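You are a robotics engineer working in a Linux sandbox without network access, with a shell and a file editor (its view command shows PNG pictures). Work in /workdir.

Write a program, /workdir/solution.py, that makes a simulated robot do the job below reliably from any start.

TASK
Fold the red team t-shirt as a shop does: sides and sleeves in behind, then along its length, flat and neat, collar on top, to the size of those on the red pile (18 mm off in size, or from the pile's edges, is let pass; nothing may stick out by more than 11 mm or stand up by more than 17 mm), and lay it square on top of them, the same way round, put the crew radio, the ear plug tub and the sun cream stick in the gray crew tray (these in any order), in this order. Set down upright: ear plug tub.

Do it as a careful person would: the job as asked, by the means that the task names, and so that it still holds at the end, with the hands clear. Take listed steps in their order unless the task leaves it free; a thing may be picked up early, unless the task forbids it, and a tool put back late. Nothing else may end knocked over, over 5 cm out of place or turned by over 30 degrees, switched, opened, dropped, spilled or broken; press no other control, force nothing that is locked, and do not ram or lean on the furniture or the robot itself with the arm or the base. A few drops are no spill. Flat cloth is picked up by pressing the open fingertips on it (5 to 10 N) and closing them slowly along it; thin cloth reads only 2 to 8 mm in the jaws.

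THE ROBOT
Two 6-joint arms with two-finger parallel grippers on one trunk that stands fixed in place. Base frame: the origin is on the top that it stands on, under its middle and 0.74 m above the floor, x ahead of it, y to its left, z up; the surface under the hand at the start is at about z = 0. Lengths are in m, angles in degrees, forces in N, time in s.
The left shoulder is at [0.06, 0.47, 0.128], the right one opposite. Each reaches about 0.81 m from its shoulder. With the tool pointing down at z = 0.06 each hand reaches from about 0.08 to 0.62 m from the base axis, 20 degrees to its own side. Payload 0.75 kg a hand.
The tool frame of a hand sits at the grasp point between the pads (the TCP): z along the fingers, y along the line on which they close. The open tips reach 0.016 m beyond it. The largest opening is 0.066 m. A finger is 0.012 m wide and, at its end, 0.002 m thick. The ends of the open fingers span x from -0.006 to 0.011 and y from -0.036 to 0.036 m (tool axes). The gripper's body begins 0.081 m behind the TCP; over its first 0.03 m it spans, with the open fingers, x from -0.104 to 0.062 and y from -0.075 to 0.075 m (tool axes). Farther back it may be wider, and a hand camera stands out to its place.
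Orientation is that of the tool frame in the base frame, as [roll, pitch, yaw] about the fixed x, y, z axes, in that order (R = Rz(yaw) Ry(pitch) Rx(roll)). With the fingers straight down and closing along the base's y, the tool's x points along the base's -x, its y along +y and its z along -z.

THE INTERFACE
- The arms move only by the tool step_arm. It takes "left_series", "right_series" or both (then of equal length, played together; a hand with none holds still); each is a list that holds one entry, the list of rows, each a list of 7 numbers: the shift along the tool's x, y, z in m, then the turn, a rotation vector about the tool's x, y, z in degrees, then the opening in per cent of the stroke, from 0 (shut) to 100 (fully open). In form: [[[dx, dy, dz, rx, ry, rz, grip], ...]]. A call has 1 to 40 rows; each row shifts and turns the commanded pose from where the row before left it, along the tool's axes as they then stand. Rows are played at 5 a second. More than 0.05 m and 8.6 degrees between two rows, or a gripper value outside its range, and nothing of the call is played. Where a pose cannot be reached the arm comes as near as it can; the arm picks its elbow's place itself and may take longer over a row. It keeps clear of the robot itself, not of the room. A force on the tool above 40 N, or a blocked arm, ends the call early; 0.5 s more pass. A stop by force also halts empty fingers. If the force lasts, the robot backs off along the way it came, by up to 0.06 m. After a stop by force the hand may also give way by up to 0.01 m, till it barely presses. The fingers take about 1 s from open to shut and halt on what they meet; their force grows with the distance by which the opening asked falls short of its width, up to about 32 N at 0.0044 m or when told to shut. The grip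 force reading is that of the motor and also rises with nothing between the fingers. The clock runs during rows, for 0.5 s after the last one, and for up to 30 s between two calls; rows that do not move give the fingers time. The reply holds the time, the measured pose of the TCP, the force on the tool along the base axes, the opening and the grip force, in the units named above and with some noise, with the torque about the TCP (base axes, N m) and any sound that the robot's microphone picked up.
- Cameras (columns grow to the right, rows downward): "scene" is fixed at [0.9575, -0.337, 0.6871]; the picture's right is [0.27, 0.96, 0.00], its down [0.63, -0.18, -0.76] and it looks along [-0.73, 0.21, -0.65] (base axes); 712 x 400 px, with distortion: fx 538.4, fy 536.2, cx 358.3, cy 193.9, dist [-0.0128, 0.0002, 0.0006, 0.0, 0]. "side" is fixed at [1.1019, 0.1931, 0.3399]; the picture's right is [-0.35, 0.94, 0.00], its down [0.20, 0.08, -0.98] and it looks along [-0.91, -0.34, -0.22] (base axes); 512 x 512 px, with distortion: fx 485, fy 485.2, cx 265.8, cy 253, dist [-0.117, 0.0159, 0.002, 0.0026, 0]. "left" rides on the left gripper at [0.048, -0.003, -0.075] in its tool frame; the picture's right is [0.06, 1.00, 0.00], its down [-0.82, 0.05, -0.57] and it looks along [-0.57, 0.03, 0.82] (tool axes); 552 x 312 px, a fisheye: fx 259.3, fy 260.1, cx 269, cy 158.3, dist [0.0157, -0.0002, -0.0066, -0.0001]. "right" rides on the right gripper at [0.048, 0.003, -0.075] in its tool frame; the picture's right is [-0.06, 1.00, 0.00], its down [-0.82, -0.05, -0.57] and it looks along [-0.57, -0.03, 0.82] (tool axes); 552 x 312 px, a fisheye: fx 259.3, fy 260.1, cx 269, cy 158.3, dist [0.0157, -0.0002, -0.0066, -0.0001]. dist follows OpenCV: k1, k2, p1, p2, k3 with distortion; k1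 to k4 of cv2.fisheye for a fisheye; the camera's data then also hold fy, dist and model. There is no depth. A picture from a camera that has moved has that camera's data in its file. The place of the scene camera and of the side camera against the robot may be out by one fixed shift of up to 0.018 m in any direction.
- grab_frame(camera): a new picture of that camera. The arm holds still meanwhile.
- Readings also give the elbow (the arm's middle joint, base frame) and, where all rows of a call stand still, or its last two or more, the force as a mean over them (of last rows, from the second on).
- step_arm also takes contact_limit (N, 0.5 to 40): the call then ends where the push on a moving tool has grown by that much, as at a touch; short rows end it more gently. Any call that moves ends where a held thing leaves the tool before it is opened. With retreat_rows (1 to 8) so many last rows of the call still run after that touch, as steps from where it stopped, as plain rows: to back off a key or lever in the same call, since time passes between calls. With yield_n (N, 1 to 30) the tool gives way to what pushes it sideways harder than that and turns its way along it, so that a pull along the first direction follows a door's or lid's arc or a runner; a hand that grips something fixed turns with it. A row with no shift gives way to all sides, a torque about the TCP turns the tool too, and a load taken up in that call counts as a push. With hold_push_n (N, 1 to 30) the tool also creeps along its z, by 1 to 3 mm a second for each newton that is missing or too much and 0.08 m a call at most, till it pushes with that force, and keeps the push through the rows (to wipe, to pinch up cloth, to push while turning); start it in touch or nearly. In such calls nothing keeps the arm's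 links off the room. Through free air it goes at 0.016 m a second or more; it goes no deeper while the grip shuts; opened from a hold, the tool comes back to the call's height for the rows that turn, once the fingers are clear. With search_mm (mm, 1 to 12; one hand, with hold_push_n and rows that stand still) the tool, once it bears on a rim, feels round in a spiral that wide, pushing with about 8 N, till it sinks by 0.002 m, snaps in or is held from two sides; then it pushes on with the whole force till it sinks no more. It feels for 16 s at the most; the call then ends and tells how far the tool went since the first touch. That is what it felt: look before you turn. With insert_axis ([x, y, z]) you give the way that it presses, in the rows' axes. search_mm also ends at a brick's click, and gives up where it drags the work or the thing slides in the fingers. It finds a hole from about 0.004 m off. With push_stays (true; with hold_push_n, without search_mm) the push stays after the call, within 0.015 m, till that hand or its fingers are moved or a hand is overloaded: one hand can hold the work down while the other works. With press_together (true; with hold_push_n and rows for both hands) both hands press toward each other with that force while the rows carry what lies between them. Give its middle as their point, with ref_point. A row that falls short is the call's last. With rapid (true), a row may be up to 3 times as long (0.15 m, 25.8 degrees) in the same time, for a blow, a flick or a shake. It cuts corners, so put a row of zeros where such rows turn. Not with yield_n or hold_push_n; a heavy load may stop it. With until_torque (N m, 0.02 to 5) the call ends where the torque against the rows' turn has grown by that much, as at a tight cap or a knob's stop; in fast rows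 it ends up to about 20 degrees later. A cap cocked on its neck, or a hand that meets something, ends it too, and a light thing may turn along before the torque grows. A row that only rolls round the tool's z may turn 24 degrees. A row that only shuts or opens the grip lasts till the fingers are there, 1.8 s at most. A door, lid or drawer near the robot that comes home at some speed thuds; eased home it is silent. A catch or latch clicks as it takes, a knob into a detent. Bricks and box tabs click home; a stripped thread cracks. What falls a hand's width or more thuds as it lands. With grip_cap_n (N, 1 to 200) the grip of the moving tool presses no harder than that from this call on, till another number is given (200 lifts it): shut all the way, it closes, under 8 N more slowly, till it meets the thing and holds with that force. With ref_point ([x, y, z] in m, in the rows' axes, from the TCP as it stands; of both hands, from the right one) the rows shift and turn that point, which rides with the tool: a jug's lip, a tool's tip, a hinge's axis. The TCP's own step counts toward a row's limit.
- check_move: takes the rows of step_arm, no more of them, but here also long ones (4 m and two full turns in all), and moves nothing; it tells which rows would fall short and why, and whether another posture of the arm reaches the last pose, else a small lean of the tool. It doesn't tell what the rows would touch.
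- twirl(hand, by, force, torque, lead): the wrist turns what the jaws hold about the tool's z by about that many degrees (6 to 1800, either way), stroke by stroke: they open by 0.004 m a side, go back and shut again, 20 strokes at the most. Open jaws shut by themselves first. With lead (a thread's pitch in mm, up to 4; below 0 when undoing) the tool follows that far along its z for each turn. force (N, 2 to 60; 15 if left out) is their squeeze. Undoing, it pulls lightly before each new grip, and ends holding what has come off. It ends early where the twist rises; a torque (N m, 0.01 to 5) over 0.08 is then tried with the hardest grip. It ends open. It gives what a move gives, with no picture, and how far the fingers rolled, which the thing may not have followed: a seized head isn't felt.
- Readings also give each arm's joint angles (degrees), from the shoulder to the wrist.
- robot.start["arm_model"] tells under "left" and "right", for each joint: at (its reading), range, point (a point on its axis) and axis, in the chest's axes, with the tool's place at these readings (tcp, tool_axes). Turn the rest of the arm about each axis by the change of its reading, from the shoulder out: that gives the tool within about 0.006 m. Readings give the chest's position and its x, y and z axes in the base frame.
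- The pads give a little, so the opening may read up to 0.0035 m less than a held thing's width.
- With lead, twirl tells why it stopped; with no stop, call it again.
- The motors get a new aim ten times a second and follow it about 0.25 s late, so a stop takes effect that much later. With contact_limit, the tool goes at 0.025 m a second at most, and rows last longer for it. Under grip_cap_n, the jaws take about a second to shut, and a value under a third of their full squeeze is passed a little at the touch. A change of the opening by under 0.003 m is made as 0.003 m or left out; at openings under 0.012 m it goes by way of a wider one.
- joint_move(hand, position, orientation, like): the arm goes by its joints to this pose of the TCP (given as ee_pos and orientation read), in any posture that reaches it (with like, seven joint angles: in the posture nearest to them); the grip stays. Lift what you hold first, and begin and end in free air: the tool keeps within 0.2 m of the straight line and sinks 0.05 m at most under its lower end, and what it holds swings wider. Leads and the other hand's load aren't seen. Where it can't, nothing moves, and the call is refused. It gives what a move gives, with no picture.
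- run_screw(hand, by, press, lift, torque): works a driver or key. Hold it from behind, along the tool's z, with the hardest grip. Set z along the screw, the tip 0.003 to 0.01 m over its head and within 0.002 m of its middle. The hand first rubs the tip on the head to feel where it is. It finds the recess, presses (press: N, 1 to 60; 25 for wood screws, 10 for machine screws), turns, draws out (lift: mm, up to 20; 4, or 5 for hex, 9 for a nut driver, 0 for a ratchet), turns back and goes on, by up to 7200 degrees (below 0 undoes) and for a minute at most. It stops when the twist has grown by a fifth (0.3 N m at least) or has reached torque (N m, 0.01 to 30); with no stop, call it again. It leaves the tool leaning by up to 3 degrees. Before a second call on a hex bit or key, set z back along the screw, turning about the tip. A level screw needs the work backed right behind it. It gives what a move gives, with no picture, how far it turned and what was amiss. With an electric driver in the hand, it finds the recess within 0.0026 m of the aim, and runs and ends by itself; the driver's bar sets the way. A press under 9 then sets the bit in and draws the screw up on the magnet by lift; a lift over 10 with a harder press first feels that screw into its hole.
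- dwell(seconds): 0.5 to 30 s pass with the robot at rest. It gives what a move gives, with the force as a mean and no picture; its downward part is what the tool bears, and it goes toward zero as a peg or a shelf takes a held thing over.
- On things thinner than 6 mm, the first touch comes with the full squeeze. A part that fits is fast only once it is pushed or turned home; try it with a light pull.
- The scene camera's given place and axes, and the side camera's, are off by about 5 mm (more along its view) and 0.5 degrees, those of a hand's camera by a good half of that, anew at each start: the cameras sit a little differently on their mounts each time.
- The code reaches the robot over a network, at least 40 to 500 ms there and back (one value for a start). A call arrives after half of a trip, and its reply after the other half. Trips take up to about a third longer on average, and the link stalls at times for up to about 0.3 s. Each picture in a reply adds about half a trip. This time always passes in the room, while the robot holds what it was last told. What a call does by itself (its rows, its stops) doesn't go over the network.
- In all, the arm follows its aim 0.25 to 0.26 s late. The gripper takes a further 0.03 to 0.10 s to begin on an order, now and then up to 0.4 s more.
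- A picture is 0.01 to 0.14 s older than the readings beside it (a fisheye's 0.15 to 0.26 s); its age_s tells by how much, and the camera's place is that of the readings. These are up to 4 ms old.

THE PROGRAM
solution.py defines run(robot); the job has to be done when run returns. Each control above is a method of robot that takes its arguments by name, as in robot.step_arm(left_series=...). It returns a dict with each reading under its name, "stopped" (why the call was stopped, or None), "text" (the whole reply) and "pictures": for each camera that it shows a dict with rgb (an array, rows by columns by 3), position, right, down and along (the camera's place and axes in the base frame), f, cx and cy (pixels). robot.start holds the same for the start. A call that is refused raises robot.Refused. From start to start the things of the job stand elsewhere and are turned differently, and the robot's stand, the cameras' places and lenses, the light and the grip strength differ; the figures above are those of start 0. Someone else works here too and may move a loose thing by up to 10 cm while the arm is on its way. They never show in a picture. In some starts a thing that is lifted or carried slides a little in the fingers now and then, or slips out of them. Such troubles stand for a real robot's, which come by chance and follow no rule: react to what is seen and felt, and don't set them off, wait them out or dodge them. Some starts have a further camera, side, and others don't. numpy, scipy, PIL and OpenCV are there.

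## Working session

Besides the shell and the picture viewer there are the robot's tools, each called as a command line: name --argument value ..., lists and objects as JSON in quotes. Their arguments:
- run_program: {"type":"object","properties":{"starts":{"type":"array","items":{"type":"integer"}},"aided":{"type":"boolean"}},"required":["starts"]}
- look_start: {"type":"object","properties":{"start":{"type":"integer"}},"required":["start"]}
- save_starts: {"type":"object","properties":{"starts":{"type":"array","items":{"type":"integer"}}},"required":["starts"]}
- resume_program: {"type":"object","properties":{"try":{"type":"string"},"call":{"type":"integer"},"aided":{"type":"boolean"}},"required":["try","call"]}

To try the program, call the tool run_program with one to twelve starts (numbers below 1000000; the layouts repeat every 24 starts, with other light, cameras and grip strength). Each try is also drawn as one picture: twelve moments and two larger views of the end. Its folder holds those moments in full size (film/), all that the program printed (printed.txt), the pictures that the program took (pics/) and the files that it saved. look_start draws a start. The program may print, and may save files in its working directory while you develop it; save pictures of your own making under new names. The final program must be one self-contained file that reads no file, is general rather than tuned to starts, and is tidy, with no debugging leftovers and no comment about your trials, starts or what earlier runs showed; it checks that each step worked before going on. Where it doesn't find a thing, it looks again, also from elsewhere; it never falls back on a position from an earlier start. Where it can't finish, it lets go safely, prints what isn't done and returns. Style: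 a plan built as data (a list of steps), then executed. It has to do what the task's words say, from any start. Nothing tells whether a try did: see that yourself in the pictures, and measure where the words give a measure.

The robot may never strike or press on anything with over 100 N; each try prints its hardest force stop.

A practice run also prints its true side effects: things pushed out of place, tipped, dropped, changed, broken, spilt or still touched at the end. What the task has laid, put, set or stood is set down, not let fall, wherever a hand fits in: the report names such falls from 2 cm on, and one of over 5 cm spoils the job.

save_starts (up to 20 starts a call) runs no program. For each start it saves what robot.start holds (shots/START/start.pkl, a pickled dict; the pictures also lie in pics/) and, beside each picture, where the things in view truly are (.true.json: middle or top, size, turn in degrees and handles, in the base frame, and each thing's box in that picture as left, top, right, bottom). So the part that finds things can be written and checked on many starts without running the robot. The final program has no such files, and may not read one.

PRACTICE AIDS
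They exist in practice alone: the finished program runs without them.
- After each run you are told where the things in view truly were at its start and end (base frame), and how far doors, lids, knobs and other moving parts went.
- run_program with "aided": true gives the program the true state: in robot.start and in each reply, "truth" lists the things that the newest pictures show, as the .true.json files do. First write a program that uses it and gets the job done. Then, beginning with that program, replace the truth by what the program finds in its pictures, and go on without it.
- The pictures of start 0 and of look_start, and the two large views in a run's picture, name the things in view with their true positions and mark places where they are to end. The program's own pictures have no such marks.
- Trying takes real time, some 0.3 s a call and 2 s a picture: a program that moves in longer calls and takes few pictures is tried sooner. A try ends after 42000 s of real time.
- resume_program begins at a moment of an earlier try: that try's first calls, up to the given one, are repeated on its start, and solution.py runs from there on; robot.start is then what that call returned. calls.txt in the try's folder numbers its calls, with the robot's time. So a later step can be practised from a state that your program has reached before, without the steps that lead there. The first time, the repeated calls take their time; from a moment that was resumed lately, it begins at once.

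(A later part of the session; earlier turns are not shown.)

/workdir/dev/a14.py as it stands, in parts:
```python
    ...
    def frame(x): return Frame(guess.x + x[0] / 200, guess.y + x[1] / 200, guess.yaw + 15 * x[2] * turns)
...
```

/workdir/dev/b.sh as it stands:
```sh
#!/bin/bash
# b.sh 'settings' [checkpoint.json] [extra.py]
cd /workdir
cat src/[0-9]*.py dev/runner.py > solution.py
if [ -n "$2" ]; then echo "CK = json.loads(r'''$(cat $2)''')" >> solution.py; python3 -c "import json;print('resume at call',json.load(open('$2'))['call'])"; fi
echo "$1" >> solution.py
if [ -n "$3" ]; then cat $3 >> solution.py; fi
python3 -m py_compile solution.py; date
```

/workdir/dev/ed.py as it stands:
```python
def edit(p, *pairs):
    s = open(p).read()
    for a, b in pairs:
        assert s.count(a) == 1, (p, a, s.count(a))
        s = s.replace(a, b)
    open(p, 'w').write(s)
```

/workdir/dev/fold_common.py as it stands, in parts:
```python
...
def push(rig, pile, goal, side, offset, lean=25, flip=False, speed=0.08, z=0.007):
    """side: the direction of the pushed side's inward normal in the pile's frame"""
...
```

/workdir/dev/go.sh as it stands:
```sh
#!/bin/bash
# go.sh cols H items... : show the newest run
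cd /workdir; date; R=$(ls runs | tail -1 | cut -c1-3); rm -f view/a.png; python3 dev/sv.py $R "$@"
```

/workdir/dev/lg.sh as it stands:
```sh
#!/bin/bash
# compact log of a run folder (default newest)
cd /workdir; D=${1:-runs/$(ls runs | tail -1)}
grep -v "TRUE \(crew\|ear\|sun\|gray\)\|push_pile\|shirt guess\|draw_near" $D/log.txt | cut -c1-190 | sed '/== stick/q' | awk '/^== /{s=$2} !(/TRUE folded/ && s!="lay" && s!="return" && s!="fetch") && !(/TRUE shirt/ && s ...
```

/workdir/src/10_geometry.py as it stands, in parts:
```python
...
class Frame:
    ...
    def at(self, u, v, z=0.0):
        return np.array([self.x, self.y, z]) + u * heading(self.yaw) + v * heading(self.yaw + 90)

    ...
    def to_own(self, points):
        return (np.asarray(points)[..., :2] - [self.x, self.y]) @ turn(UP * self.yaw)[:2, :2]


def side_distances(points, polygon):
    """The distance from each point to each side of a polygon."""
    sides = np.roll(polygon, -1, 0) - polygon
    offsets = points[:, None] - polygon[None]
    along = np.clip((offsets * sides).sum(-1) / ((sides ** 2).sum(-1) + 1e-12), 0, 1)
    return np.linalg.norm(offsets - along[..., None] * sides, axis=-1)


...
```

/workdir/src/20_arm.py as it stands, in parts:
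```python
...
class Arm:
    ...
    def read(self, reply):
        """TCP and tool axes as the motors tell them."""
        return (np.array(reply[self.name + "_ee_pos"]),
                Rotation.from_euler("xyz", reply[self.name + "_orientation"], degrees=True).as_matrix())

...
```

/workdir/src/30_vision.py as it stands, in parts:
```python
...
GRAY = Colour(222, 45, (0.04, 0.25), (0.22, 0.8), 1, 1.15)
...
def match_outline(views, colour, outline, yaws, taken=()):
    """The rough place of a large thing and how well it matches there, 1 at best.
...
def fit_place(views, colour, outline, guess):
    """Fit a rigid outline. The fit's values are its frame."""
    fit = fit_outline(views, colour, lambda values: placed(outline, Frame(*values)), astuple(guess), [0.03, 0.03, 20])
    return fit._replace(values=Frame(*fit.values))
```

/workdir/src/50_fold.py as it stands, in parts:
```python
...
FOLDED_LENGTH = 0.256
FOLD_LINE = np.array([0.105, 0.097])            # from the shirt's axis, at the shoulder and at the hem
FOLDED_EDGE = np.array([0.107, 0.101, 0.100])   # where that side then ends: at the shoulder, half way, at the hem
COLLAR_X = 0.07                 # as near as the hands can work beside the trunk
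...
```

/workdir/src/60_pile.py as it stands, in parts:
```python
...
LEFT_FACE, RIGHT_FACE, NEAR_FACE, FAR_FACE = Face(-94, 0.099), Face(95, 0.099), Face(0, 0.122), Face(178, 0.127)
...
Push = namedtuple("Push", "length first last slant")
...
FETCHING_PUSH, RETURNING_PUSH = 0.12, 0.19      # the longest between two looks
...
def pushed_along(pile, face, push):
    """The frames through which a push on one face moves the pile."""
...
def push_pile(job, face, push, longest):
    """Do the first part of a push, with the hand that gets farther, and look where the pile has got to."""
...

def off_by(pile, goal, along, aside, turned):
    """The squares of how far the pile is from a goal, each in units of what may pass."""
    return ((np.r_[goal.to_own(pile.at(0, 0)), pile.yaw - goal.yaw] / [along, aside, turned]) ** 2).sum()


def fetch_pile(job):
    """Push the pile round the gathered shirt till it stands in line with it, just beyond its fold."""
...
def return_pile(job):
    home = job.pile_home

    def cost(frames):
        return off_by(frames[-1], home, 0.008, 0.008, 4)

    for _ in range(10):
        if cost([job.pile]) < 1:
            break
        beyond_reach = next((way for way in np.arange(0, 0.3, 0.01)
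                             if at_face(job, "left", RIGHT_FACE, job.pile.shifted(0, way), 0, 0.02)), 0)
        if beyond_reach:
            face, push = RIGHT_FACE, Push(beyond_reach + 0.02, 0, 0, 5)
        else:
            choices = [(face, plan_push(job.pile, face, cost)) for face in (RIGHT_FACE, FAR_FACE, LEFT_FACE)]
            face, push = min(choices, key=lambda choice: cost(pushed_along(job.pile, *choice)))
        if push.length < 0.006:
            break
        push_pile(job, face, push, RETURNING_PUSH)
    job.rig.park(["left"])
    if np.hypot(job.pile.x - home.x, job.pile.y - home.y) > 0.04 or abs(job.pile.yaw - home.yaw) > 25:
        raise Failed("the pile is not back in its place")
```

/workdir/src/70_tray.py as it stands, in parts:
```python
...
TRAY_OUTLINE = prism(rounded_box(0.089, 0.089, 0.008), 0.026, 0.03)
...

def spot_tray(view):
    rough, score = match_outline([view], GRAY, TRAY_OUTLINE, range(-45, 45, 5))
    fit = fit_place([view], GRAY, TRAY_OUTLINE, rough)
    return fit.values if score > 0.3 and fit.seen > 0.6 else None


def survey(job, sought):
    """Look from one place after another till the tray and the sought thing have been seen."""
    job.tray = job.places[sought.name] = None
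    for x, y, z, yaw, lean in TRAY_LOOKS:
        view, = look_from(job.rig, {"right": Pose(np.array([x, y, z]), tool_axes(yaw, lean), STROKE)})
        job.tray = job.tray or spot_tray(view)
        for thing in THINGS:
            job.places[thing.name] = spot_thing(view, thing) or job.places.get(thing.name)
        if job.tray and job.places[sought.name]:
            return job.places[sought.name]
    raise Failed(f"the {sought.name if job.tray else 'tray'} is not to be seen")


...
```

```bash
cd /workdir; sed -n '/== stick/,$p' runs/054_start128/log.txt | grep -v "shirt guess" | cut -c1-170; cat dev/fv.py dev/ed.py
```

```text
== stick t=411 real=1129 call=213
   match (325,-350,-5.0) 0.87
   tray guess (325,-350,-5.0) fit (325,-352,-0.6) misfit 1.0 seen 0.75 [view 0]
   spot sun cream stick (473,-431,0.0) [view 0]
   spot ear plug tub (533,-356,0.0) [view 0]
   spot crew radio (509,-263,-5.6) [view 0]
   spot sun cream stick (472,-429,0.0) [view 1]
   take #219 t=420.1 r [474, -427, 24] e[0, 1, 2] F[2, 1, 4] w65.5
   run #220 t=423.0 r [474, -428, 23] e[0, 1, 1] F[2, 0, 6] w34.8
   set_down #221 t=424.3 r [473, -428, 67] e[-2, 1, -1] F[2, -1, -5] w34.8
   set_down #222 t=426.9 r [280, -400, 69] e[-1, -1, 1] F[4, 1, -1] w34.8
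   set_down #223 t=429.0 r [280, -399, 27] e[-1, -1, 3] F[0, -2, 8] w34.8
   raise_hand #224 t=430.5 r [280, -399, 26] e[-1, 0, 2] F[-1, -1, 3] w52.8
   match (325,-350,5.0) 0.75
   tray guess (325,-350,5.0) fit (324,-352,-0.5) misfit 0.8 seen 0.65 [view 2]
   spot sun cream stick (276,-401,0.0) [view 2]
   spot ear plug tub (532,-356,0.0) [view 2]
   spot crew radio (507,-263,-5.3) [view 2]
== tub t=434 real=1148 call=227
   match (325,-350,5.0) 0.75
   tray guess (325,-350,5.0) fit (325,-352,-0.6) misfit 0.8 seen 0.68 [view 0]
   spot sun cream stick (277,-401,0.0) [view 0]
   spot ear plug tub (533,-355,0.0) [view 0]
   spot crew radio (507,-263,-5.7) [view 0]
   spot ear plug tub None [view 1]
   match (325,-350,5.0) 0.75
   tray guess (325,-350,5.0) fit (323,-352,-0.7) misfit 0.8 seen 0.62 [view 2]
   spot sun cream stick (275,-401,0.0) [view 2]
   spot ear plug tub (452,-371,0.0) [view 2]
   spot crew radio (507,-263,-5.5) [view 2]
   spot ear plug tub (453,-371,0.0) [view 3]
   take #240 t=452.9 r [453, -370, 13] e[-2, 0, 1] F[2, 0, 4] w65.8
   run #241 t=455.8 r [453, -370, 13] e[-2, 0, 1] F[3, 0, 5] w40.6
   set_down #242 t=457.1 r [453, -371, 59] e[-2, -1, 1] F[0, -1, -5] w40.6
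   set_down #243 t=458.8 r [365, -397, 59] e[-2, -1, 1] F[7, 2, 0] w40.6
   set_down #244 t=460.9 r [365, -397, 17] e[-1, -1, 3] F[0, 0, 8] w40.6
   raise_hand #245 t=462.4 r [365, -397, 15] e[-2, -1, 1] F[-2, 0, 2] w58.5
   match (325,-350,5.0) 0.65
   tray guess (325,-350,5.0) fit (324,-352,-0.5) misfit 0.8 seen 0.60 [view 4]
   spot sun cream stick (276,-402,0.0) [view 4]
   spot ear plug tub (365,-397,0.0) [view 4]
   spot crew radio (510,-263,-5.8) [view 4]
   match (320,-350,0.0) 0.26
   tray guess (320,-350,0.0) fit (323,-352,0.0) misfit 0.3 seen 0.27 [view 5]
   spot sun cream stick None [view 5]
   spot ear plug tub (363,-398,0.0) [view 5]
   spot crew radio (507,-264,173.7) [view 5]
   match (320,-345,-5.0) 0.49
   tray guess (320,-345,-5.0) fit (326,-349,0.6) misfit 0.7 seen 0.25 [view 6]
   spot sun cream stick (275,-408,0.0) [view 6]
   spot ear plug tub (364,-402,0.0) [view 6]
   spot crew radio (506,-265,169.0) [view 6]
   match (330,-350,0.0) 0.56
   tray guess (330,-350,0.0) fit (325,-350,0.0) misfit 0.3 seen 0.62 [view 7]
   spot sun cream stick (276,-398,0.0) [view 7]
   spot ear plug tub (364,-394,0.0) [view 7]
   spot crew radio None [view 7]
== radio t=476 real=1187 call=254
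   match (325,-350,5.0) 0.65
   tray guess (325,-350,5.0) fit (324,-352,-0.5) misfit 0.8 seen 0.60 [view 0]
   spot sun cream stick (276,-402,0.0) [view 0]
   spot ear plug tub (365,-397,0.0) [view 0]
   spot crew radio (507,-263,-5.7) [view 0]
   match (320,-350,0.0) 0.25
   tray guess (320,-350,0.0) fit (323,-352,-0.2) misfit 0.4 seen 0.30 [view 1]
   spot sun cream stick None [view 1]
   spot ear plug tub (363,-397,0.0) [view 1]
   spot crew radio (504,-263,173.7) [view 1]
   match (325,-340,5.0) 0.49
   tray guess (325,-340,5.0) fit (325,-346,-0.3) misfit 0.4 seen 0.26 [view 2]
   spot sun cream stick (275,-406,0.0) [view 2]
   spot ear plug tub (365,-400,0.0) [view 2]
   spot crew radio (507,-264,-10.6) [view 2]
   match (330,-350,0.0) 0.56
   tray guess (330,-350,0.0) fit (325,-351,-0.3) misfit 0.4 seen 0.72 [view 3]
   spot sun cream stick (275,-398,0.0) [view 3]
   spot ear plug tub (364,-394,0.0) [view 3]
   spot crew radio None [view 3]
   spot crew radio (507,-263,-8.5) [view 4]
   take #266 t=497.2 r [508, -264, 9] e[-1, 0, 4] F[2, 0, 3] w65.5
   run #267 t=498.8 r [508, -264, 9] e[-1, -1, 4] F[-1, -1, 6] w51.5
   set_down #268 t=500.1 r [506, -264, 50] e[-3, -1, -1] F[1, 0, -6] w51.5
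   set_down #269 t=502.6 r [326, -318, 53] e[-1, 0, 2] F[8, 3, -2] w51.5
   set_down #270 t=504.6 r [326, -318, 13] e[-1, 1, 6] F[-2, 0, 17] w51.5
   raise_hand #271 t=506.1 r [325, -318, 10] e[-2, 0, 3] F[0, 0, 4] w66.0
   match (325,-350,5.0) 0.48
   tray guess (325,-350,5.0) fit (325,-352,-0.4) misfit 0.8 seen 0.56 [view 5]
   spot sun cream stick (277,-401,0.0) [view 5]
   spot ear plug tub (366,-396,0.0) [view 5]
   spot crew radio (324,-317,179.9) [view 5]
   match (320,-350,0.0) 0.23
   tray guess (320,-350,0.0) fit (323,-352,-0.5) misfit 0.3 seen 0.27 [view 6]
   spot sun cream stick None [view 6]
   spot ear plug tub None [view 6]
   spot crew radio (324,-318,1.4) [view 6]
   match (325,-340,5.0) 0.34
   tray guess (325,-340,5.0) fit (327,-350,1.1) misfit 1.1 seen 0.23 [view 7]
   spot sun cream stick (276,-406,0.0) [view 7]
   spot ear plug tub (365,-400,0.0) [view 7]
   spot crew radio (323,-321,0.5) [view 7]
   match (330,-350,0.0) 0.37
   tray guess (330,-350,0.0) fit (325,-351,-0.4) misfit 0.3 seen 0.60 [view 8]
   spot sun cream stick (275,-398,0.0) [view 8]
   spot ear plug tub None [view 8]
   spot crew radio (324,-314,180.3) [view 8]
   match (325,-355,5.0) 0.39
   tray guess (325,-355,5.0) fit (325,-350,-0.5) misfit 0.5 seen 0.58 [view 9]
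   spot sun cream stick (271,-397,0.0) [view 9]
   spot ear plug tub None [view 9]
   spot crew radio (324,-303,158.4) [view 9]
   match (320,-355,0.0) 0.46
   tray guess (320,-355,0.0) fit (324,-353,-0.4) misfit 1.2 seen 0.63 [view 10]
   spot sun cream stick (280,-403,0.0) [view 10]
   spot ear plug tub (368,-399,0.0) [view 10]
   spot crew radio (325,-318,-0.5) [view 10]
== tray t=528 real=1232 call=284
   match (325,-350,-5.0) 0.34
   tray guess (325,-350,-5.0) fit (324,-352,-0.3) misfit 0.3 seen 0.38 [view 0]
   spot sun cream stick (276,-401,0.0) [view 0]
   spot ear plug tub (366,-397,0.0) [view 0]
   spot crew radio (324,-317,179.5) [view 0]
   match (320,-350,0.0) 0.23
   tray guess (320,-350,0.0) fit (323,-353,-0.3) misfit 0.3 seen 0.31 [view 1]
   spot sun cream stick None [view 1]
   spot ear plug tub (362,-398,0.0) [view 1]
   spot crew radio (324,-318,1.7) [view 1]
   match (325,-340,5.0) 0.34
   tray guess (325,-340,5.0) fit (326,-348,-0.1) misfit 0.7 seen 0.31 [view 2]
   spot sun cream stick (275,-407,0.0) [view 2]
   spot ear plug tub (365,-401,0.0) [view 2]
   spot crew radio (322,-321,0.0) [view 2]
   match (330,-350,0.0) 0.37
   tray guess (330,-350,0.0) fit (325,-350,0.0) misfit 0.4 seen 0.57 [view 3]
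   spot sun cream stick (275,-398,0.0) [view 3]
   spot ear plug tub None [view 3]
   spot crew radio (323,-314,-0.6) [view 3]
   match (330,-360,5.0) 0.38
   tray guess (330,-360,5.0) fit (325,-351,-1.0) misfit 0.7 seen 0.60 [view 4]
   spot sun cream stick (272,-398,0.0) [view 4]
   spot ear plug tub None [view 4]
   spot crew radio None [view 4]
   match (320,-350,0.0) 0.45
   tray guess (320,-350,0.0) fit (325,-353,0.3) misfit 0.5 seen 0.64 [view 5]
   spot sun cream stick (280,-403,0.0) [view 5]
   spot ear plug tub (369,-399,0.0) [view 5]
   spot crew radio (325,-318,180.0) [view 5]
   match (325,-350,-5.0) 0.49
   tray guess (325,-350,-5.0) fit (325,-352,-0.4) misfit 0.9 seen 0.62 [view 6]
   spot sun cream stick (276,-401,0.0) [view 6]
   spot ear plug tub (366,-397,0.0) [view 6]
   spot crew radio (324,-317,-0.5) [view 6]
   match (325,-350,5.0) 0.48
   tray guess (325,-350,5.0) fit (324,-352,-0.6) misfit 0.8 seen 0.59 [view 7]
   spot sun cream stick (277,-401,0.0) [view 7]
   spot ear plug tub (365,-397,0.0) [view 7]
   spot crew radio (324,-317,-0.8) [view 7]
   match (320,-350,0.0) 0.22
   tray guess (320,-350,0.0) fit (323,-352,0.1) misfit 0.3 seen 0.24 [view 8]
   spot sun cream stick None [view 8]
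   spot ear plug tub None [view 8]
   spot crew radio (324,-318,0.3) [view 8]
   match (325,-340,5.0) 0.34
   tray guess (325,-340,5.0) fit (325,-347,-0.8) misfit 1.3 seen 0.30 [view 9]
   spot sun cream stick (275,-407,0.0) [view 9]
   spot ear plug tub (364,-401,0.0) [view 9]
   spot crew radio (322,-321,2.4) [view 9]
   match (330,-350,0.0) 0.38
   tray guess (330,-350,0.0) fit (325,-351,-0.7) misfit 0.3 seen 0.54 [view 10]
   spot sun cream stick (275,-398,0.0) [view 10]
   spot ear plug tub None [view 10]
   spot crew radio (324,-314,179.1) [view 10]
   match (325,-355,5.0) 0.39
   tray guess (325,-355,5.0) fit (325,-350,-0.7) misfit 0.5 seen 0.61 [view 11]
   spot sun cream stick (271,-397,0.0) [view 11]
   spot ear plug tub None [view 11]
   spot crew radio None [view 11]
   TRUE shirt corners [[290, 629, 40], [206, 427, 45], [421, 350, 58], [497, 547, 51]] own [[225, 479, 52], [266, 569, 51], [296, 456, 54], [342, 531, 50]] neck [243, 520
   TRUE crew radio [319, -316, 19] 91.0 0
   TRUE ear plug tub [375, -395, 27] 57.0 0
   TRUE sun cream stick [288, -399, 39] 99.0 0
   TRUE folded team t-shirt [346, 486, 31] 72.0 0
   TRUE folded team t-shirt [347, 486, 10] 69.0 0
   TRUE gray crew tray [335, -350, 15] 90.0 0
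== end t=568 real=1270 call=310
import glob, json, sys, os, pickle
exec(''.join(open(f).read() for f in sorted(glob.glob('/workdir/src/[0-9]*.py'))))
np.set_printoptions(linewidth=200, suppress=True, precision=3)
class R0: scene_errors = np.zeros(6)
def mk(c): return View(R0, 'fixed', c)
def views(run, step): return [mk(c) for c in pickle.load(open(glob.glob(f'/workdir/runs/{run}*')[0] + f'/{step}.pkl', 'rb'))]
def mm(x): return np.round(np.asarray(x, float) * 1e3).astype(int).tolist()
def fr(f): return f'({f.x*1e3:.0f},{f.y*1e3:.0f},{f.yaw:.1f})' if f else 'None'
def sh(s): return f'{fr(s.frame)} len {s.length*1e3:.0f} skew {s.skew*1e3:.0f} ' + ' '.join(f'{k}:{mm(v)}' for k, v in s.edges.items())
def draw(v, outlines, H=420, colour=RED):
    im = v.picture['rgb'][:, :, ::-1].copy(); k = 3
    im = cv2.resize(im, None, fx=k, fy=k, interpolation=cv2.INTER_CUBIC)
    allp = []
    for o, col in outlines:
        for lv in (2, 3):
            cl = np.vstack([o, o[:1]]); P = np.vstack([np.linspace(a, b, 8) for a, b in zip(cl, cl[1:])])
            px = v.pixels(P[:, [0, 1, lv]]); allp.append(px)
            cv2.polylines(im, [np.round((px + .5) * k - .5).astype(np.int32)], False, col, 1, cv2.LINE_AA)
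    for p in v.edge(colour)[0]: cv2.circle(im, tuple(np.round((p + .5) * k - .5).astype(int)), 1, (0, 255, 255), -1)
    P = np.vstack(allp); P = P[P[:, 0] > -1000] * k; lo = np.maximum(P.min(0) - 40, 0).astype(int); hi = (P.max(0) + 40).astype(int)
    im = im[lo[1]:hi[1], lo[0]:hi[0]]
    return cv2.resize(im, (int(im.shape[1] * H / im.shape[0]), H), interpolation=cv2.INTER_AREA)
def sheet(ims, cols, out='/workdir/view/a.png'):
    rows = [np.hstack(ims[i:i + cols]) for i in range(0, len(ims), cols)]; W = max(r.shape[1] for r in rows)
    cv2.imwrite(out, np.vstack([np.pad(r, ((0, 0), (0, W - r.shape[1]), (0, 0))) for r in rows]))
def edit(p, *pairs):
    s = open(p).read()
    for a, b in pairs:
        assert s.count(a) == 1, (p, a, s.count(a))
        s = s.replace(a, b)
    open(p, 'w').write(s)
```

```bash
cd /workdir; cp -r src src_old5; cat > /tmp/e.py <<'EOF'
exec(open('/workdir/dev/ed.py').read())
edit('/workdir/src/50_fold.py',
 ("FOLD_LINE = np.array([0.105, 0.097])", "FOLD_LINE = np.array([0.105, 0.094])"),
 ("np.array([0.107, 0.101, 0.100])", "np.array([0.107, 0.100, 0.097])"))
edit('/workdir/src/70_tray.py',
 ('''def spot_tray(view):
    rough, score = match_outline([view], GRAY, TRAY_OUTLINE, range(-45, 45, 5))
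    fit = fit_place([view], GRAY, TRAY_OUTLINE, rough)
    return fit.values if score > 0.3 and fit.seen > 0.6 else None
''', '''def spot_tray(view, before):
    """The tray's frame in this view, or None. A part of it is enough if that is where it was before."""
    rough, score = match_outline([view], GRAY, TRAY_OUTLINE, range(-45, 45, 5))
    fit = fit_place([view], GRAY, TRAY_OUTLINE, rough)
    if before and fit.seen > 0.35 and off_by(fit.values, before, 0.005, 0.005, 3) < 1:
        return before
    return fit.values if score > 0.3 and fit.seen > 0.52 else None
'''),
 ('''    job.tray = job.places[sought.name] = None
''', '''    before, job.tray, job.places[sought.name] = job.tray, None, None
'''),
 ("job.tray = job.tray or spot_tray(view)", "job.tray = job.tray or spot_tray(view, before)"))
edit('/workdir/src/60_pile.py',
 ('''        if cost([job.pile]) < 1:
            break
''', '''        if off_by(job.pile, home, 0.011, 0.011, 5) < 1:
            break
'''),
 ('''        if push.length < 0.006:
            break
        push_pile(job, face, push, RETURNING_PUSH)
''', '''            if cost(pushed_along(job.pile, face, push)) > cost([job.pile]) - 0.8:
                break
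        # No hand gets at the near face there, so the pile must not be pushed too far in.
        push_pile(job, face, push, max(0.025, 0.7 * push.length) if face is FAR_FACE else RETURNING_PUSH)
'''),
 ("face, push = RIGHT_FACE, Push(beyond_reach + 0.02, 0, 0, 5)", "face, push = RIGHT_FACE, Push(beyond_reach + 0.035, 0.6, 0.6, 3)"),
 ('''def off_by(pile, goal, along, aside, turned):
    """The squares of how far the pile is from a goal, each in units of what may pass."""
    return ((np.r_[goal.to_own(pile.at(0, 0)), pile.yaw - goal.yaw] / [along, aside, turned]) ** 2).sum()


''', ''))
edit('/workdir/src/10_geometry.py',
 ('''def side_distances(''', '''def off_by(frame, goal, along, aside, turned):
    """The squares of how far a frame is from a goal, each in units of what may pass."""
    return ((np.r_[goal.to_own(frame.at(0, 0)), frame.yaw - goal.yaw] / [along, aside, turned]) ** 2).sum()


def side_distances('''))
EOF
python3 /tmp/e.py; time python3 dev/dry.py 0 2 6 8 13 16 2>&1 | cut -c1-250
```

```text
0 x0 0.077 y 0.10 pile(0.330,0.530,27) pkg(0.087,0.045); 
    fetch(0.33,0.53,27)(0.39,0.43,25)(0.43,0.31,7)(0.48,0.32,4)(0.48,0.20,2)(0.48,0.08,1)(0.48,0.05,0); 
    return(0.45,0.18,5)(0.45,0.20,5)(0.44,0.24,7)(0.38,0.43,18)(0.33,0.53,27)
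2 x0 0.077 y 0.00 pile(0.406,0.400,-1) pkg(0.087,0.030); 
    fetch(0.41,0.40,-1)(0.42,0.29,5)(0.48,0.30,4)(0.48,0.18,2)(0.48,0.06,0)(0.48,0.03,0); 
    return(0.45,0.16,5)(0.45,0.18,5)(0.44,0.20,6)(0.41,0.39,-0)
6 x0 0.077 y 0.05 pile(0.322,0.493,27) pkg(0.087,0.045); 
    fetch(0.32,0.49,27)(0.38,0.39,21)(0.40,0.30,5)(0.48,0.31,4)(0.48,0.19,2)(0.48,0.07,0)(0.48,0.05,0); 
    return(0.45,0.18,5)(0.45,0.20,5)(0.39,0.38,19)(0.32,0.49,27)
8 x0 0.077 y 0.05 pile(0.359,0.476,-20) pkg(0.087,0.045); 
    fetch(0.36,0.48,-20)(0.35,0.36,0)(0.35,0.30,4)(0.47,0.31,4)(0.48,0.19,3)(0.48,0.07,1)(0.48,0.05,0); 
    return(0.45,0.18,5)(0.45,0.20,5)(0.38,0.38,4)(0.37,0.48,-16)(0.36,0.48,-19)
13 x0 0.127 y 0.05 pile(0.477,0.426,-3) pkg(0.080,0.045); 
    fetch(0.48,0.43,-3)(0.47,0.31,4)(0.47,0.19,3)(0.47,0.07,1)(0.47,0.05,0); 
    return(0.45,0.18,5)(0.44,0.21,6)(0.47,0.39,-9)(0.47,0.43,-4)
16 x0 0.077 y 0.05 pile(0.380,0.485,-17) pkg(0.087,0.045); 
    fetch(0.38,0.48,-17)(0.37,0.37,2)(0.38,0.30,4)(0.48,0.31,4)(0.48,0.19,2)(0.48,0.07,0)(0.48,0.05,0); 
    return(0.45,0.18,5)(0.45,0.20,5)(0.44,0.24,7)(0.38,0.43,-5)(0.38,0.49,-16)
real	0m5.608s
user	0m9.811s
sys	0m0.077s
```

```bash
cd /workdir; dev/b.sh "SIDES=('lay',)"
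```

```text
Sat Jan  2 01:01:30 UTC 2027
```

run_program --starts '[144]' --aided true

```text
start 144: the program ran to its end; ended at 499 s after 268 calls; force stops 0; side effects: none; picture: runs/055_start144/film.png
truly, at the start (base frame, m): red team t-shirt middle [0.321, 0.1, 0.002], its own corners (two of the hem, then the upper outer ends) [[0.581, -0.082, 0.002], [0.581, 0.282, 0.003], [0.194, 0.374, 0.003], [0.194, -0.174, 0.003]], the middle of its top edge [0.097, 0.1, 0.002], 100% lying open; crew radio middle [0.506, -0.208, 0.015], turned 96.0 degrees; gray crew tray top [0.335, -0.3, 0.004], turned 90.0 degrees; ear plug tub middle [0.49, -0.286, 0.023], turned 103.0 degrees; sun cream stick middle [0.475, -0.392, 0.035], turned 111.0 degrees; gray crew tray middle [0.335, -0.3, 0.015], turned 90.0 degrees
truly, at the end (base frame, m): red team t-shirt middle [0.35, 0.552, 0.051], its own corners (two of the hem, then the upper outer ends) [[0.266, 0.455, 0.052], [0.237, 0.523, 0.056], [0.332, 0.497, 0.054], [0.29, 0.567, 0.051]], the middle of its top edge [0.247, 0.5, 0.052], 29% lying open; crew radio middle [0.318, -0.266, 0.019], turned 90.0 degrees; gray crew tray top [0.335, -0.3, 0.004], turned 90.0 degrees; ear plug tub middle [0.377, -0.343, 0.027], turned 62.0 degrees; sun cream stick middle [0.289, -0.348, 0.039], turned 121.0 degrees; gray crew tray middle [0.335, -0.3, 0.015], turned 90.0 degrees; folded team t-shirt middle [0.348, 0.545, 0.031], turned 118.0 degrees; folded team t-shirt middle [0.345, 0.545, 0.01], turned 118.0 degrees
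   STOP 141 step_arm stopped in row 7 (right hand): the held thing left the tool; the commanded pose is now the measured one | time_s: 252.6 left_ee_pos: [0.3305, 0.1145, 0.0292] left_orientation: [-178.4, 35.9, 91.4] left_ft_force: [-1.5, 2.3, 4.4] left_wrist_torque: [0.03, -0.13, 0.05] left_width: 0.0184 left_grip_force: 2.5 left_joint angles: [41.1, 17.1, 0.0, 116.4, 53.9, 34.0, -90.8] left_elbow: [0.169, 0.375, 0.3969] 
== end t=498 real=1242 call=268
```

```bash
cd /workdir; dev/lg.sh
```

```text
== shirt t=0 real=1 call=0
   match (85,95,0.0) 0.91
   open shirt (80,101,-0.1) len 504 skew 0 
== pile t=62 real=56 call=43
   match (345,545,25.0) 0.64
   pile guess (345,545,25.0) fit (344,545,27.9) misfit 0.6 seen 0.97 [view 1]
== right t=69 real=62 call=48
   match (80,100,-0.1) 0.89
   pinch #53 t=74.8 l [135, -3, 25] e[0, 1, 0] F[0, -1, 3] w40.0 | r [543, 6, 26] e[-2, 0, 1] F[0, -1, 2] w40.0
   work_cloth #54 t=79.7 l [136, -3, 12] e[1, 1, 1] F[1, -3, -4] w3.5 | r [543, 7, 13] e[-2, 1, 2] F[3, 5, -5] w3.0
   work_cloth #55 t=82.6 l [150, 174, 192] e[-1, 1, -1] F[4, -7, 1] w3.5 | r [548, 112, 123] e[-2, 2, 0] F[0, 1, 2] w3.0
   work_cloth #56 t=86.4 l [135, -103, 12] e[2, 2, -1] F[-2, 9, 0] w3.5 | r [543, -92, 15] e[-2, 2, 2] F[7, 7, -3] w3.0
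   shirt fit   (77,-17,0.8) len 504 skew -3 -1:[104, 93, 94] misfit 0.9 seen 0.85 [view 4]
   TRUE shirt corners [[574, 171, 2], [185, 258, 2], [114, -119, 15], [571, -111, 12]] own [[573, -41, 2], [574, 171, 2], [185, 258, 2], [181, 37, 1]] neck [96, -20, 2] top 0.022
== left t=96 real=198 call=63
   match (75,-20,0.8) 0.88
   pinch #68 t=103.2 r [130, 92, 28] e[-1, 0, 3] F[1, 3, 3] w39.8 | l [538, 87, 25] e[-2, 0, 0] F[-5, 4, 1] w40.0
   work_cloth #69 t=107.5 r [129, 91, 10] e[-1, -1, -1] F[2, 0, -4] w3.0 | l [538, 87, 11] e[-2, 0, 0] F[-1, 1, -3] w3.2
   work_cloth #70 t=110.4 r [149, -84, 192] e[1, -2, 2] F[1, 6, 0] w3.0 | l [547, -12, 121] e[1, 2, 1] F[5, -4, -3] w3.2
   work_cloth #71 t=113.8 r [130, 133, 14] e[3, -4, 1] F[-1, -12, 1] w3.0 | l [537, 131, 14] e[-3, -1, 1] F[-9, 5, 0] w3.2
   shirt fit   (84,37,1.2) len 494 skew -2 -1:[111, 103, 104] 1:[111, 103, 104] misfit 1.0 seen 0.99 [view 4]
   TRUE shirt corners [[570, 149, 11], [110, 146, 15], [119, -74, 8], [577, -58, 10]] own [[576, 7, 2], [568, 74, 1], [177, -8, 5], [187, 83, 1]] neck [100, 34, 2] top 0.021
== length t=123 real=343 call=78
   match (90,35,1.2) 0.79
   pinch #83 t=128.9 l [337, 125, 25] e[-1, 0, 0] F[0, 0, 3] w49.9 | r [340, -40, 30] e[-1, 1, 5] F[1, 2, 3] w49.9
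   work_cloth #84 t=133.9 l [337, 125, 12] e[-1, 0, 1] F[0, -2, -5] w7.4 | r [341, -41, 13] e[0, 0, 2] F[3, 3, -3] w6.1
   work_cloth #85 t=138.4 l [320, 125, 20] e[-1, -1, 0] F[-5, 2, 2] w7.4 | r [322, -42, 20] e[-2, 2, 0] F[-4, -6, 2] w6.2
   shirt fit   (99,39,0.1) len 239 skew -1 -1:[108, 111, 100] 1:[107, 114, 98] misfit 1.2 seen 0.94 [view 4]
   TRUE shirt corners [[338, 144, 11], [134, 151, 11], [126, -70, 9], [341, -58, 13]] own [[286, -7, 1], [278, 57, 1], [193, -8, 8], [199, 81, 4]] neck [115, 39, 2] top 0.042
== fetch t=148 real=479 call=92
   pile guess (344,545,27.9) fit (344,545,27.9) misfit 0.6 seen 0.97 [view 0]
   pile guess (399,453,26.3) fit (409,444,26.6) misfit 0.6 seen 0.92 [view 1]
   pile guess (451,345,12.8) fit (459,343,12.5) misfit 1.0 seen 0.92 [view 2]
   pile guess (466,311,6.3) fit (469,304,5.3) misfit 0.9 seen 0.94 [view 3]
   pile guess (487,306,4.3) fit (488,304,2.6) misfit 1.1 seen 0.94 [view 4]
   pile guess (487,208,2.3) fit (500,196,4.3) misfit 2.0 seen 0.74 [view 5]
   pile guess (489,88,0.5) fit (499,72,1.6) misfit 2.0 seen 0.70 [view 6]
   pile guess (495,49,0.1) fit (497,40,-0.9) misfit 2.0 seen 0.73 [view 7]
   TRUE folded team t-shirt [496, 40, 31] 91.0 0
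   TRUE folded team t-shirt [494, 45, 10] 91.0 0
== lay t=240 real=568 call=132
   shirt fit   (99,40,-0.6) len 240 skew -2 -1:[109, 110, 97] 1:[105, 117, 94] misfit 1.1 seen 0.98 [view 1]
   match (110,40,-0.6) 0.72
   pinch #140 t=249.5 l [325, 111, 33] e[-1, -1, 4] F[2, -1, 3] w40.0 | r [325, -42, 30] e[0, -2, 1] F[1, 1, 2] w39.7
   STOP 141 step_arm stopped in row 7 (right hand): the held thing left the tool; the commanded pose is now the measured one | time_s: 252.6 left_ee_pos: [0.3305, 0.1145, 0.0292] left_orient
   work_cloth #141 t=252.6 l [325, 105, 13] e[0, 0, 0] F[-2, 2, 4] w18.4 | r [325, -35, 12] e[0, 0, 0] F[-2, -2, 4] w17.6
   work_cloth #142 t=254.9 l [326, 110, 14] e[0, -1, -1] F[0, -1, -4] w6.6 | r [325, -41, 14] e[1, -1, -1] F[1, 2, -4] w5.0
   work_cloth #143 t=259.9 l [595, 112, 57] e[-5, -2, -3] F[-14, 5, 1] w6.6 | r [594, -38, 55] e[-4, 3, -5] F[-14, -7, 2] w4.8
   shirt fit   (365,34,4.8) len 238 skew 9 -1:[108, 109, 88] 1:[113, 99, 93] misfit 1.7 seen 0.85 [view 6]
   TRUE shirt corners [[612, 144, 47], [384, 146, 41], [383, -69, 41], [612, -54, 59]] own [[382, -4, 52], [387, 70, 55], [459, 3, 54], [455, 85, 51]] neck [386, 45, 54] top 0.068
== return t=299 real=811 call=169
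   shirt fit   (353,153,1.1) len 238 skew -1 -1:[115, 103, 91] 1:[113, 106, 89] misfit 0.8 seen 0.76 [view 0]
   shirt fit   (355,177,-0.1) len 238 skew -2 -1:[115, 102, 90] 1:[113, 106, 88] misfit 0.5 seen 0.76 [view 1]
   shirt fit   (354,207,-0.6) len 238 skew -1 -1:[115, 103, 91] 1:[114, 106, 89] misfit 0.7 seen 0.77 [view 2]
   shirt fit   (353,281,-4.8) len 239 skew -2 -1:[114, 102, 91] 1:[112, 106, 89] misfit 0.8 seen 0.77 [view 3]
   shirt fit   (312,423,19.6) len 241 skew 1 -1:[115, 101, 93] 1:[113, 106, 91] misfit 0.6 seen 0.77 [view 4]
   shirt fit   (255,506,31.4) len 241 skew 3 -1:[116, 102, 98] 1:[113, 108, 94] misfit 0.8 seen 0.82 [view 5]
   shirt fit   (228,501,27.9) len 242 skew 2 -1:[113, 103, 97] 1:[111, 106, 95] misfit 0.7 seen 0.90 [view 6]
   shirt fit   (230,492,27.2) len 242 skew 1 -1:[111, 104, 97] 1:[111, 104, 96] misfit 0.7 seen 0.89 [view 7]
   TRUE shirt corners [[401, 693, 48], [199, 588, 40], [297, 397, 41], [493, 516, 59]] own [[266, 455, 52], [237, 523, 56], [332, 497, 54], [290, 567, 51]] neck [247, 500, 52] top 0.069
   TRUE folded team t-shirt [348, 545, 31] 118.0 0
   TRUE folded team t-shirt [345, 545, 10] 118.0 0
== stick t=422 real=1171 call=218
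```

```bash
cd /workdir; ls runs | tail -2; B=0.1,0.6,0.3,0.8 CR=0.09 dev/go.sh 3 330 left:-2 length:-2 lay:-2,-1,-4,-6,-5,-8 return:-3
```

```text
054_start128
055_start144
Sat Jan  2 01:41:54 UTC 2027
```

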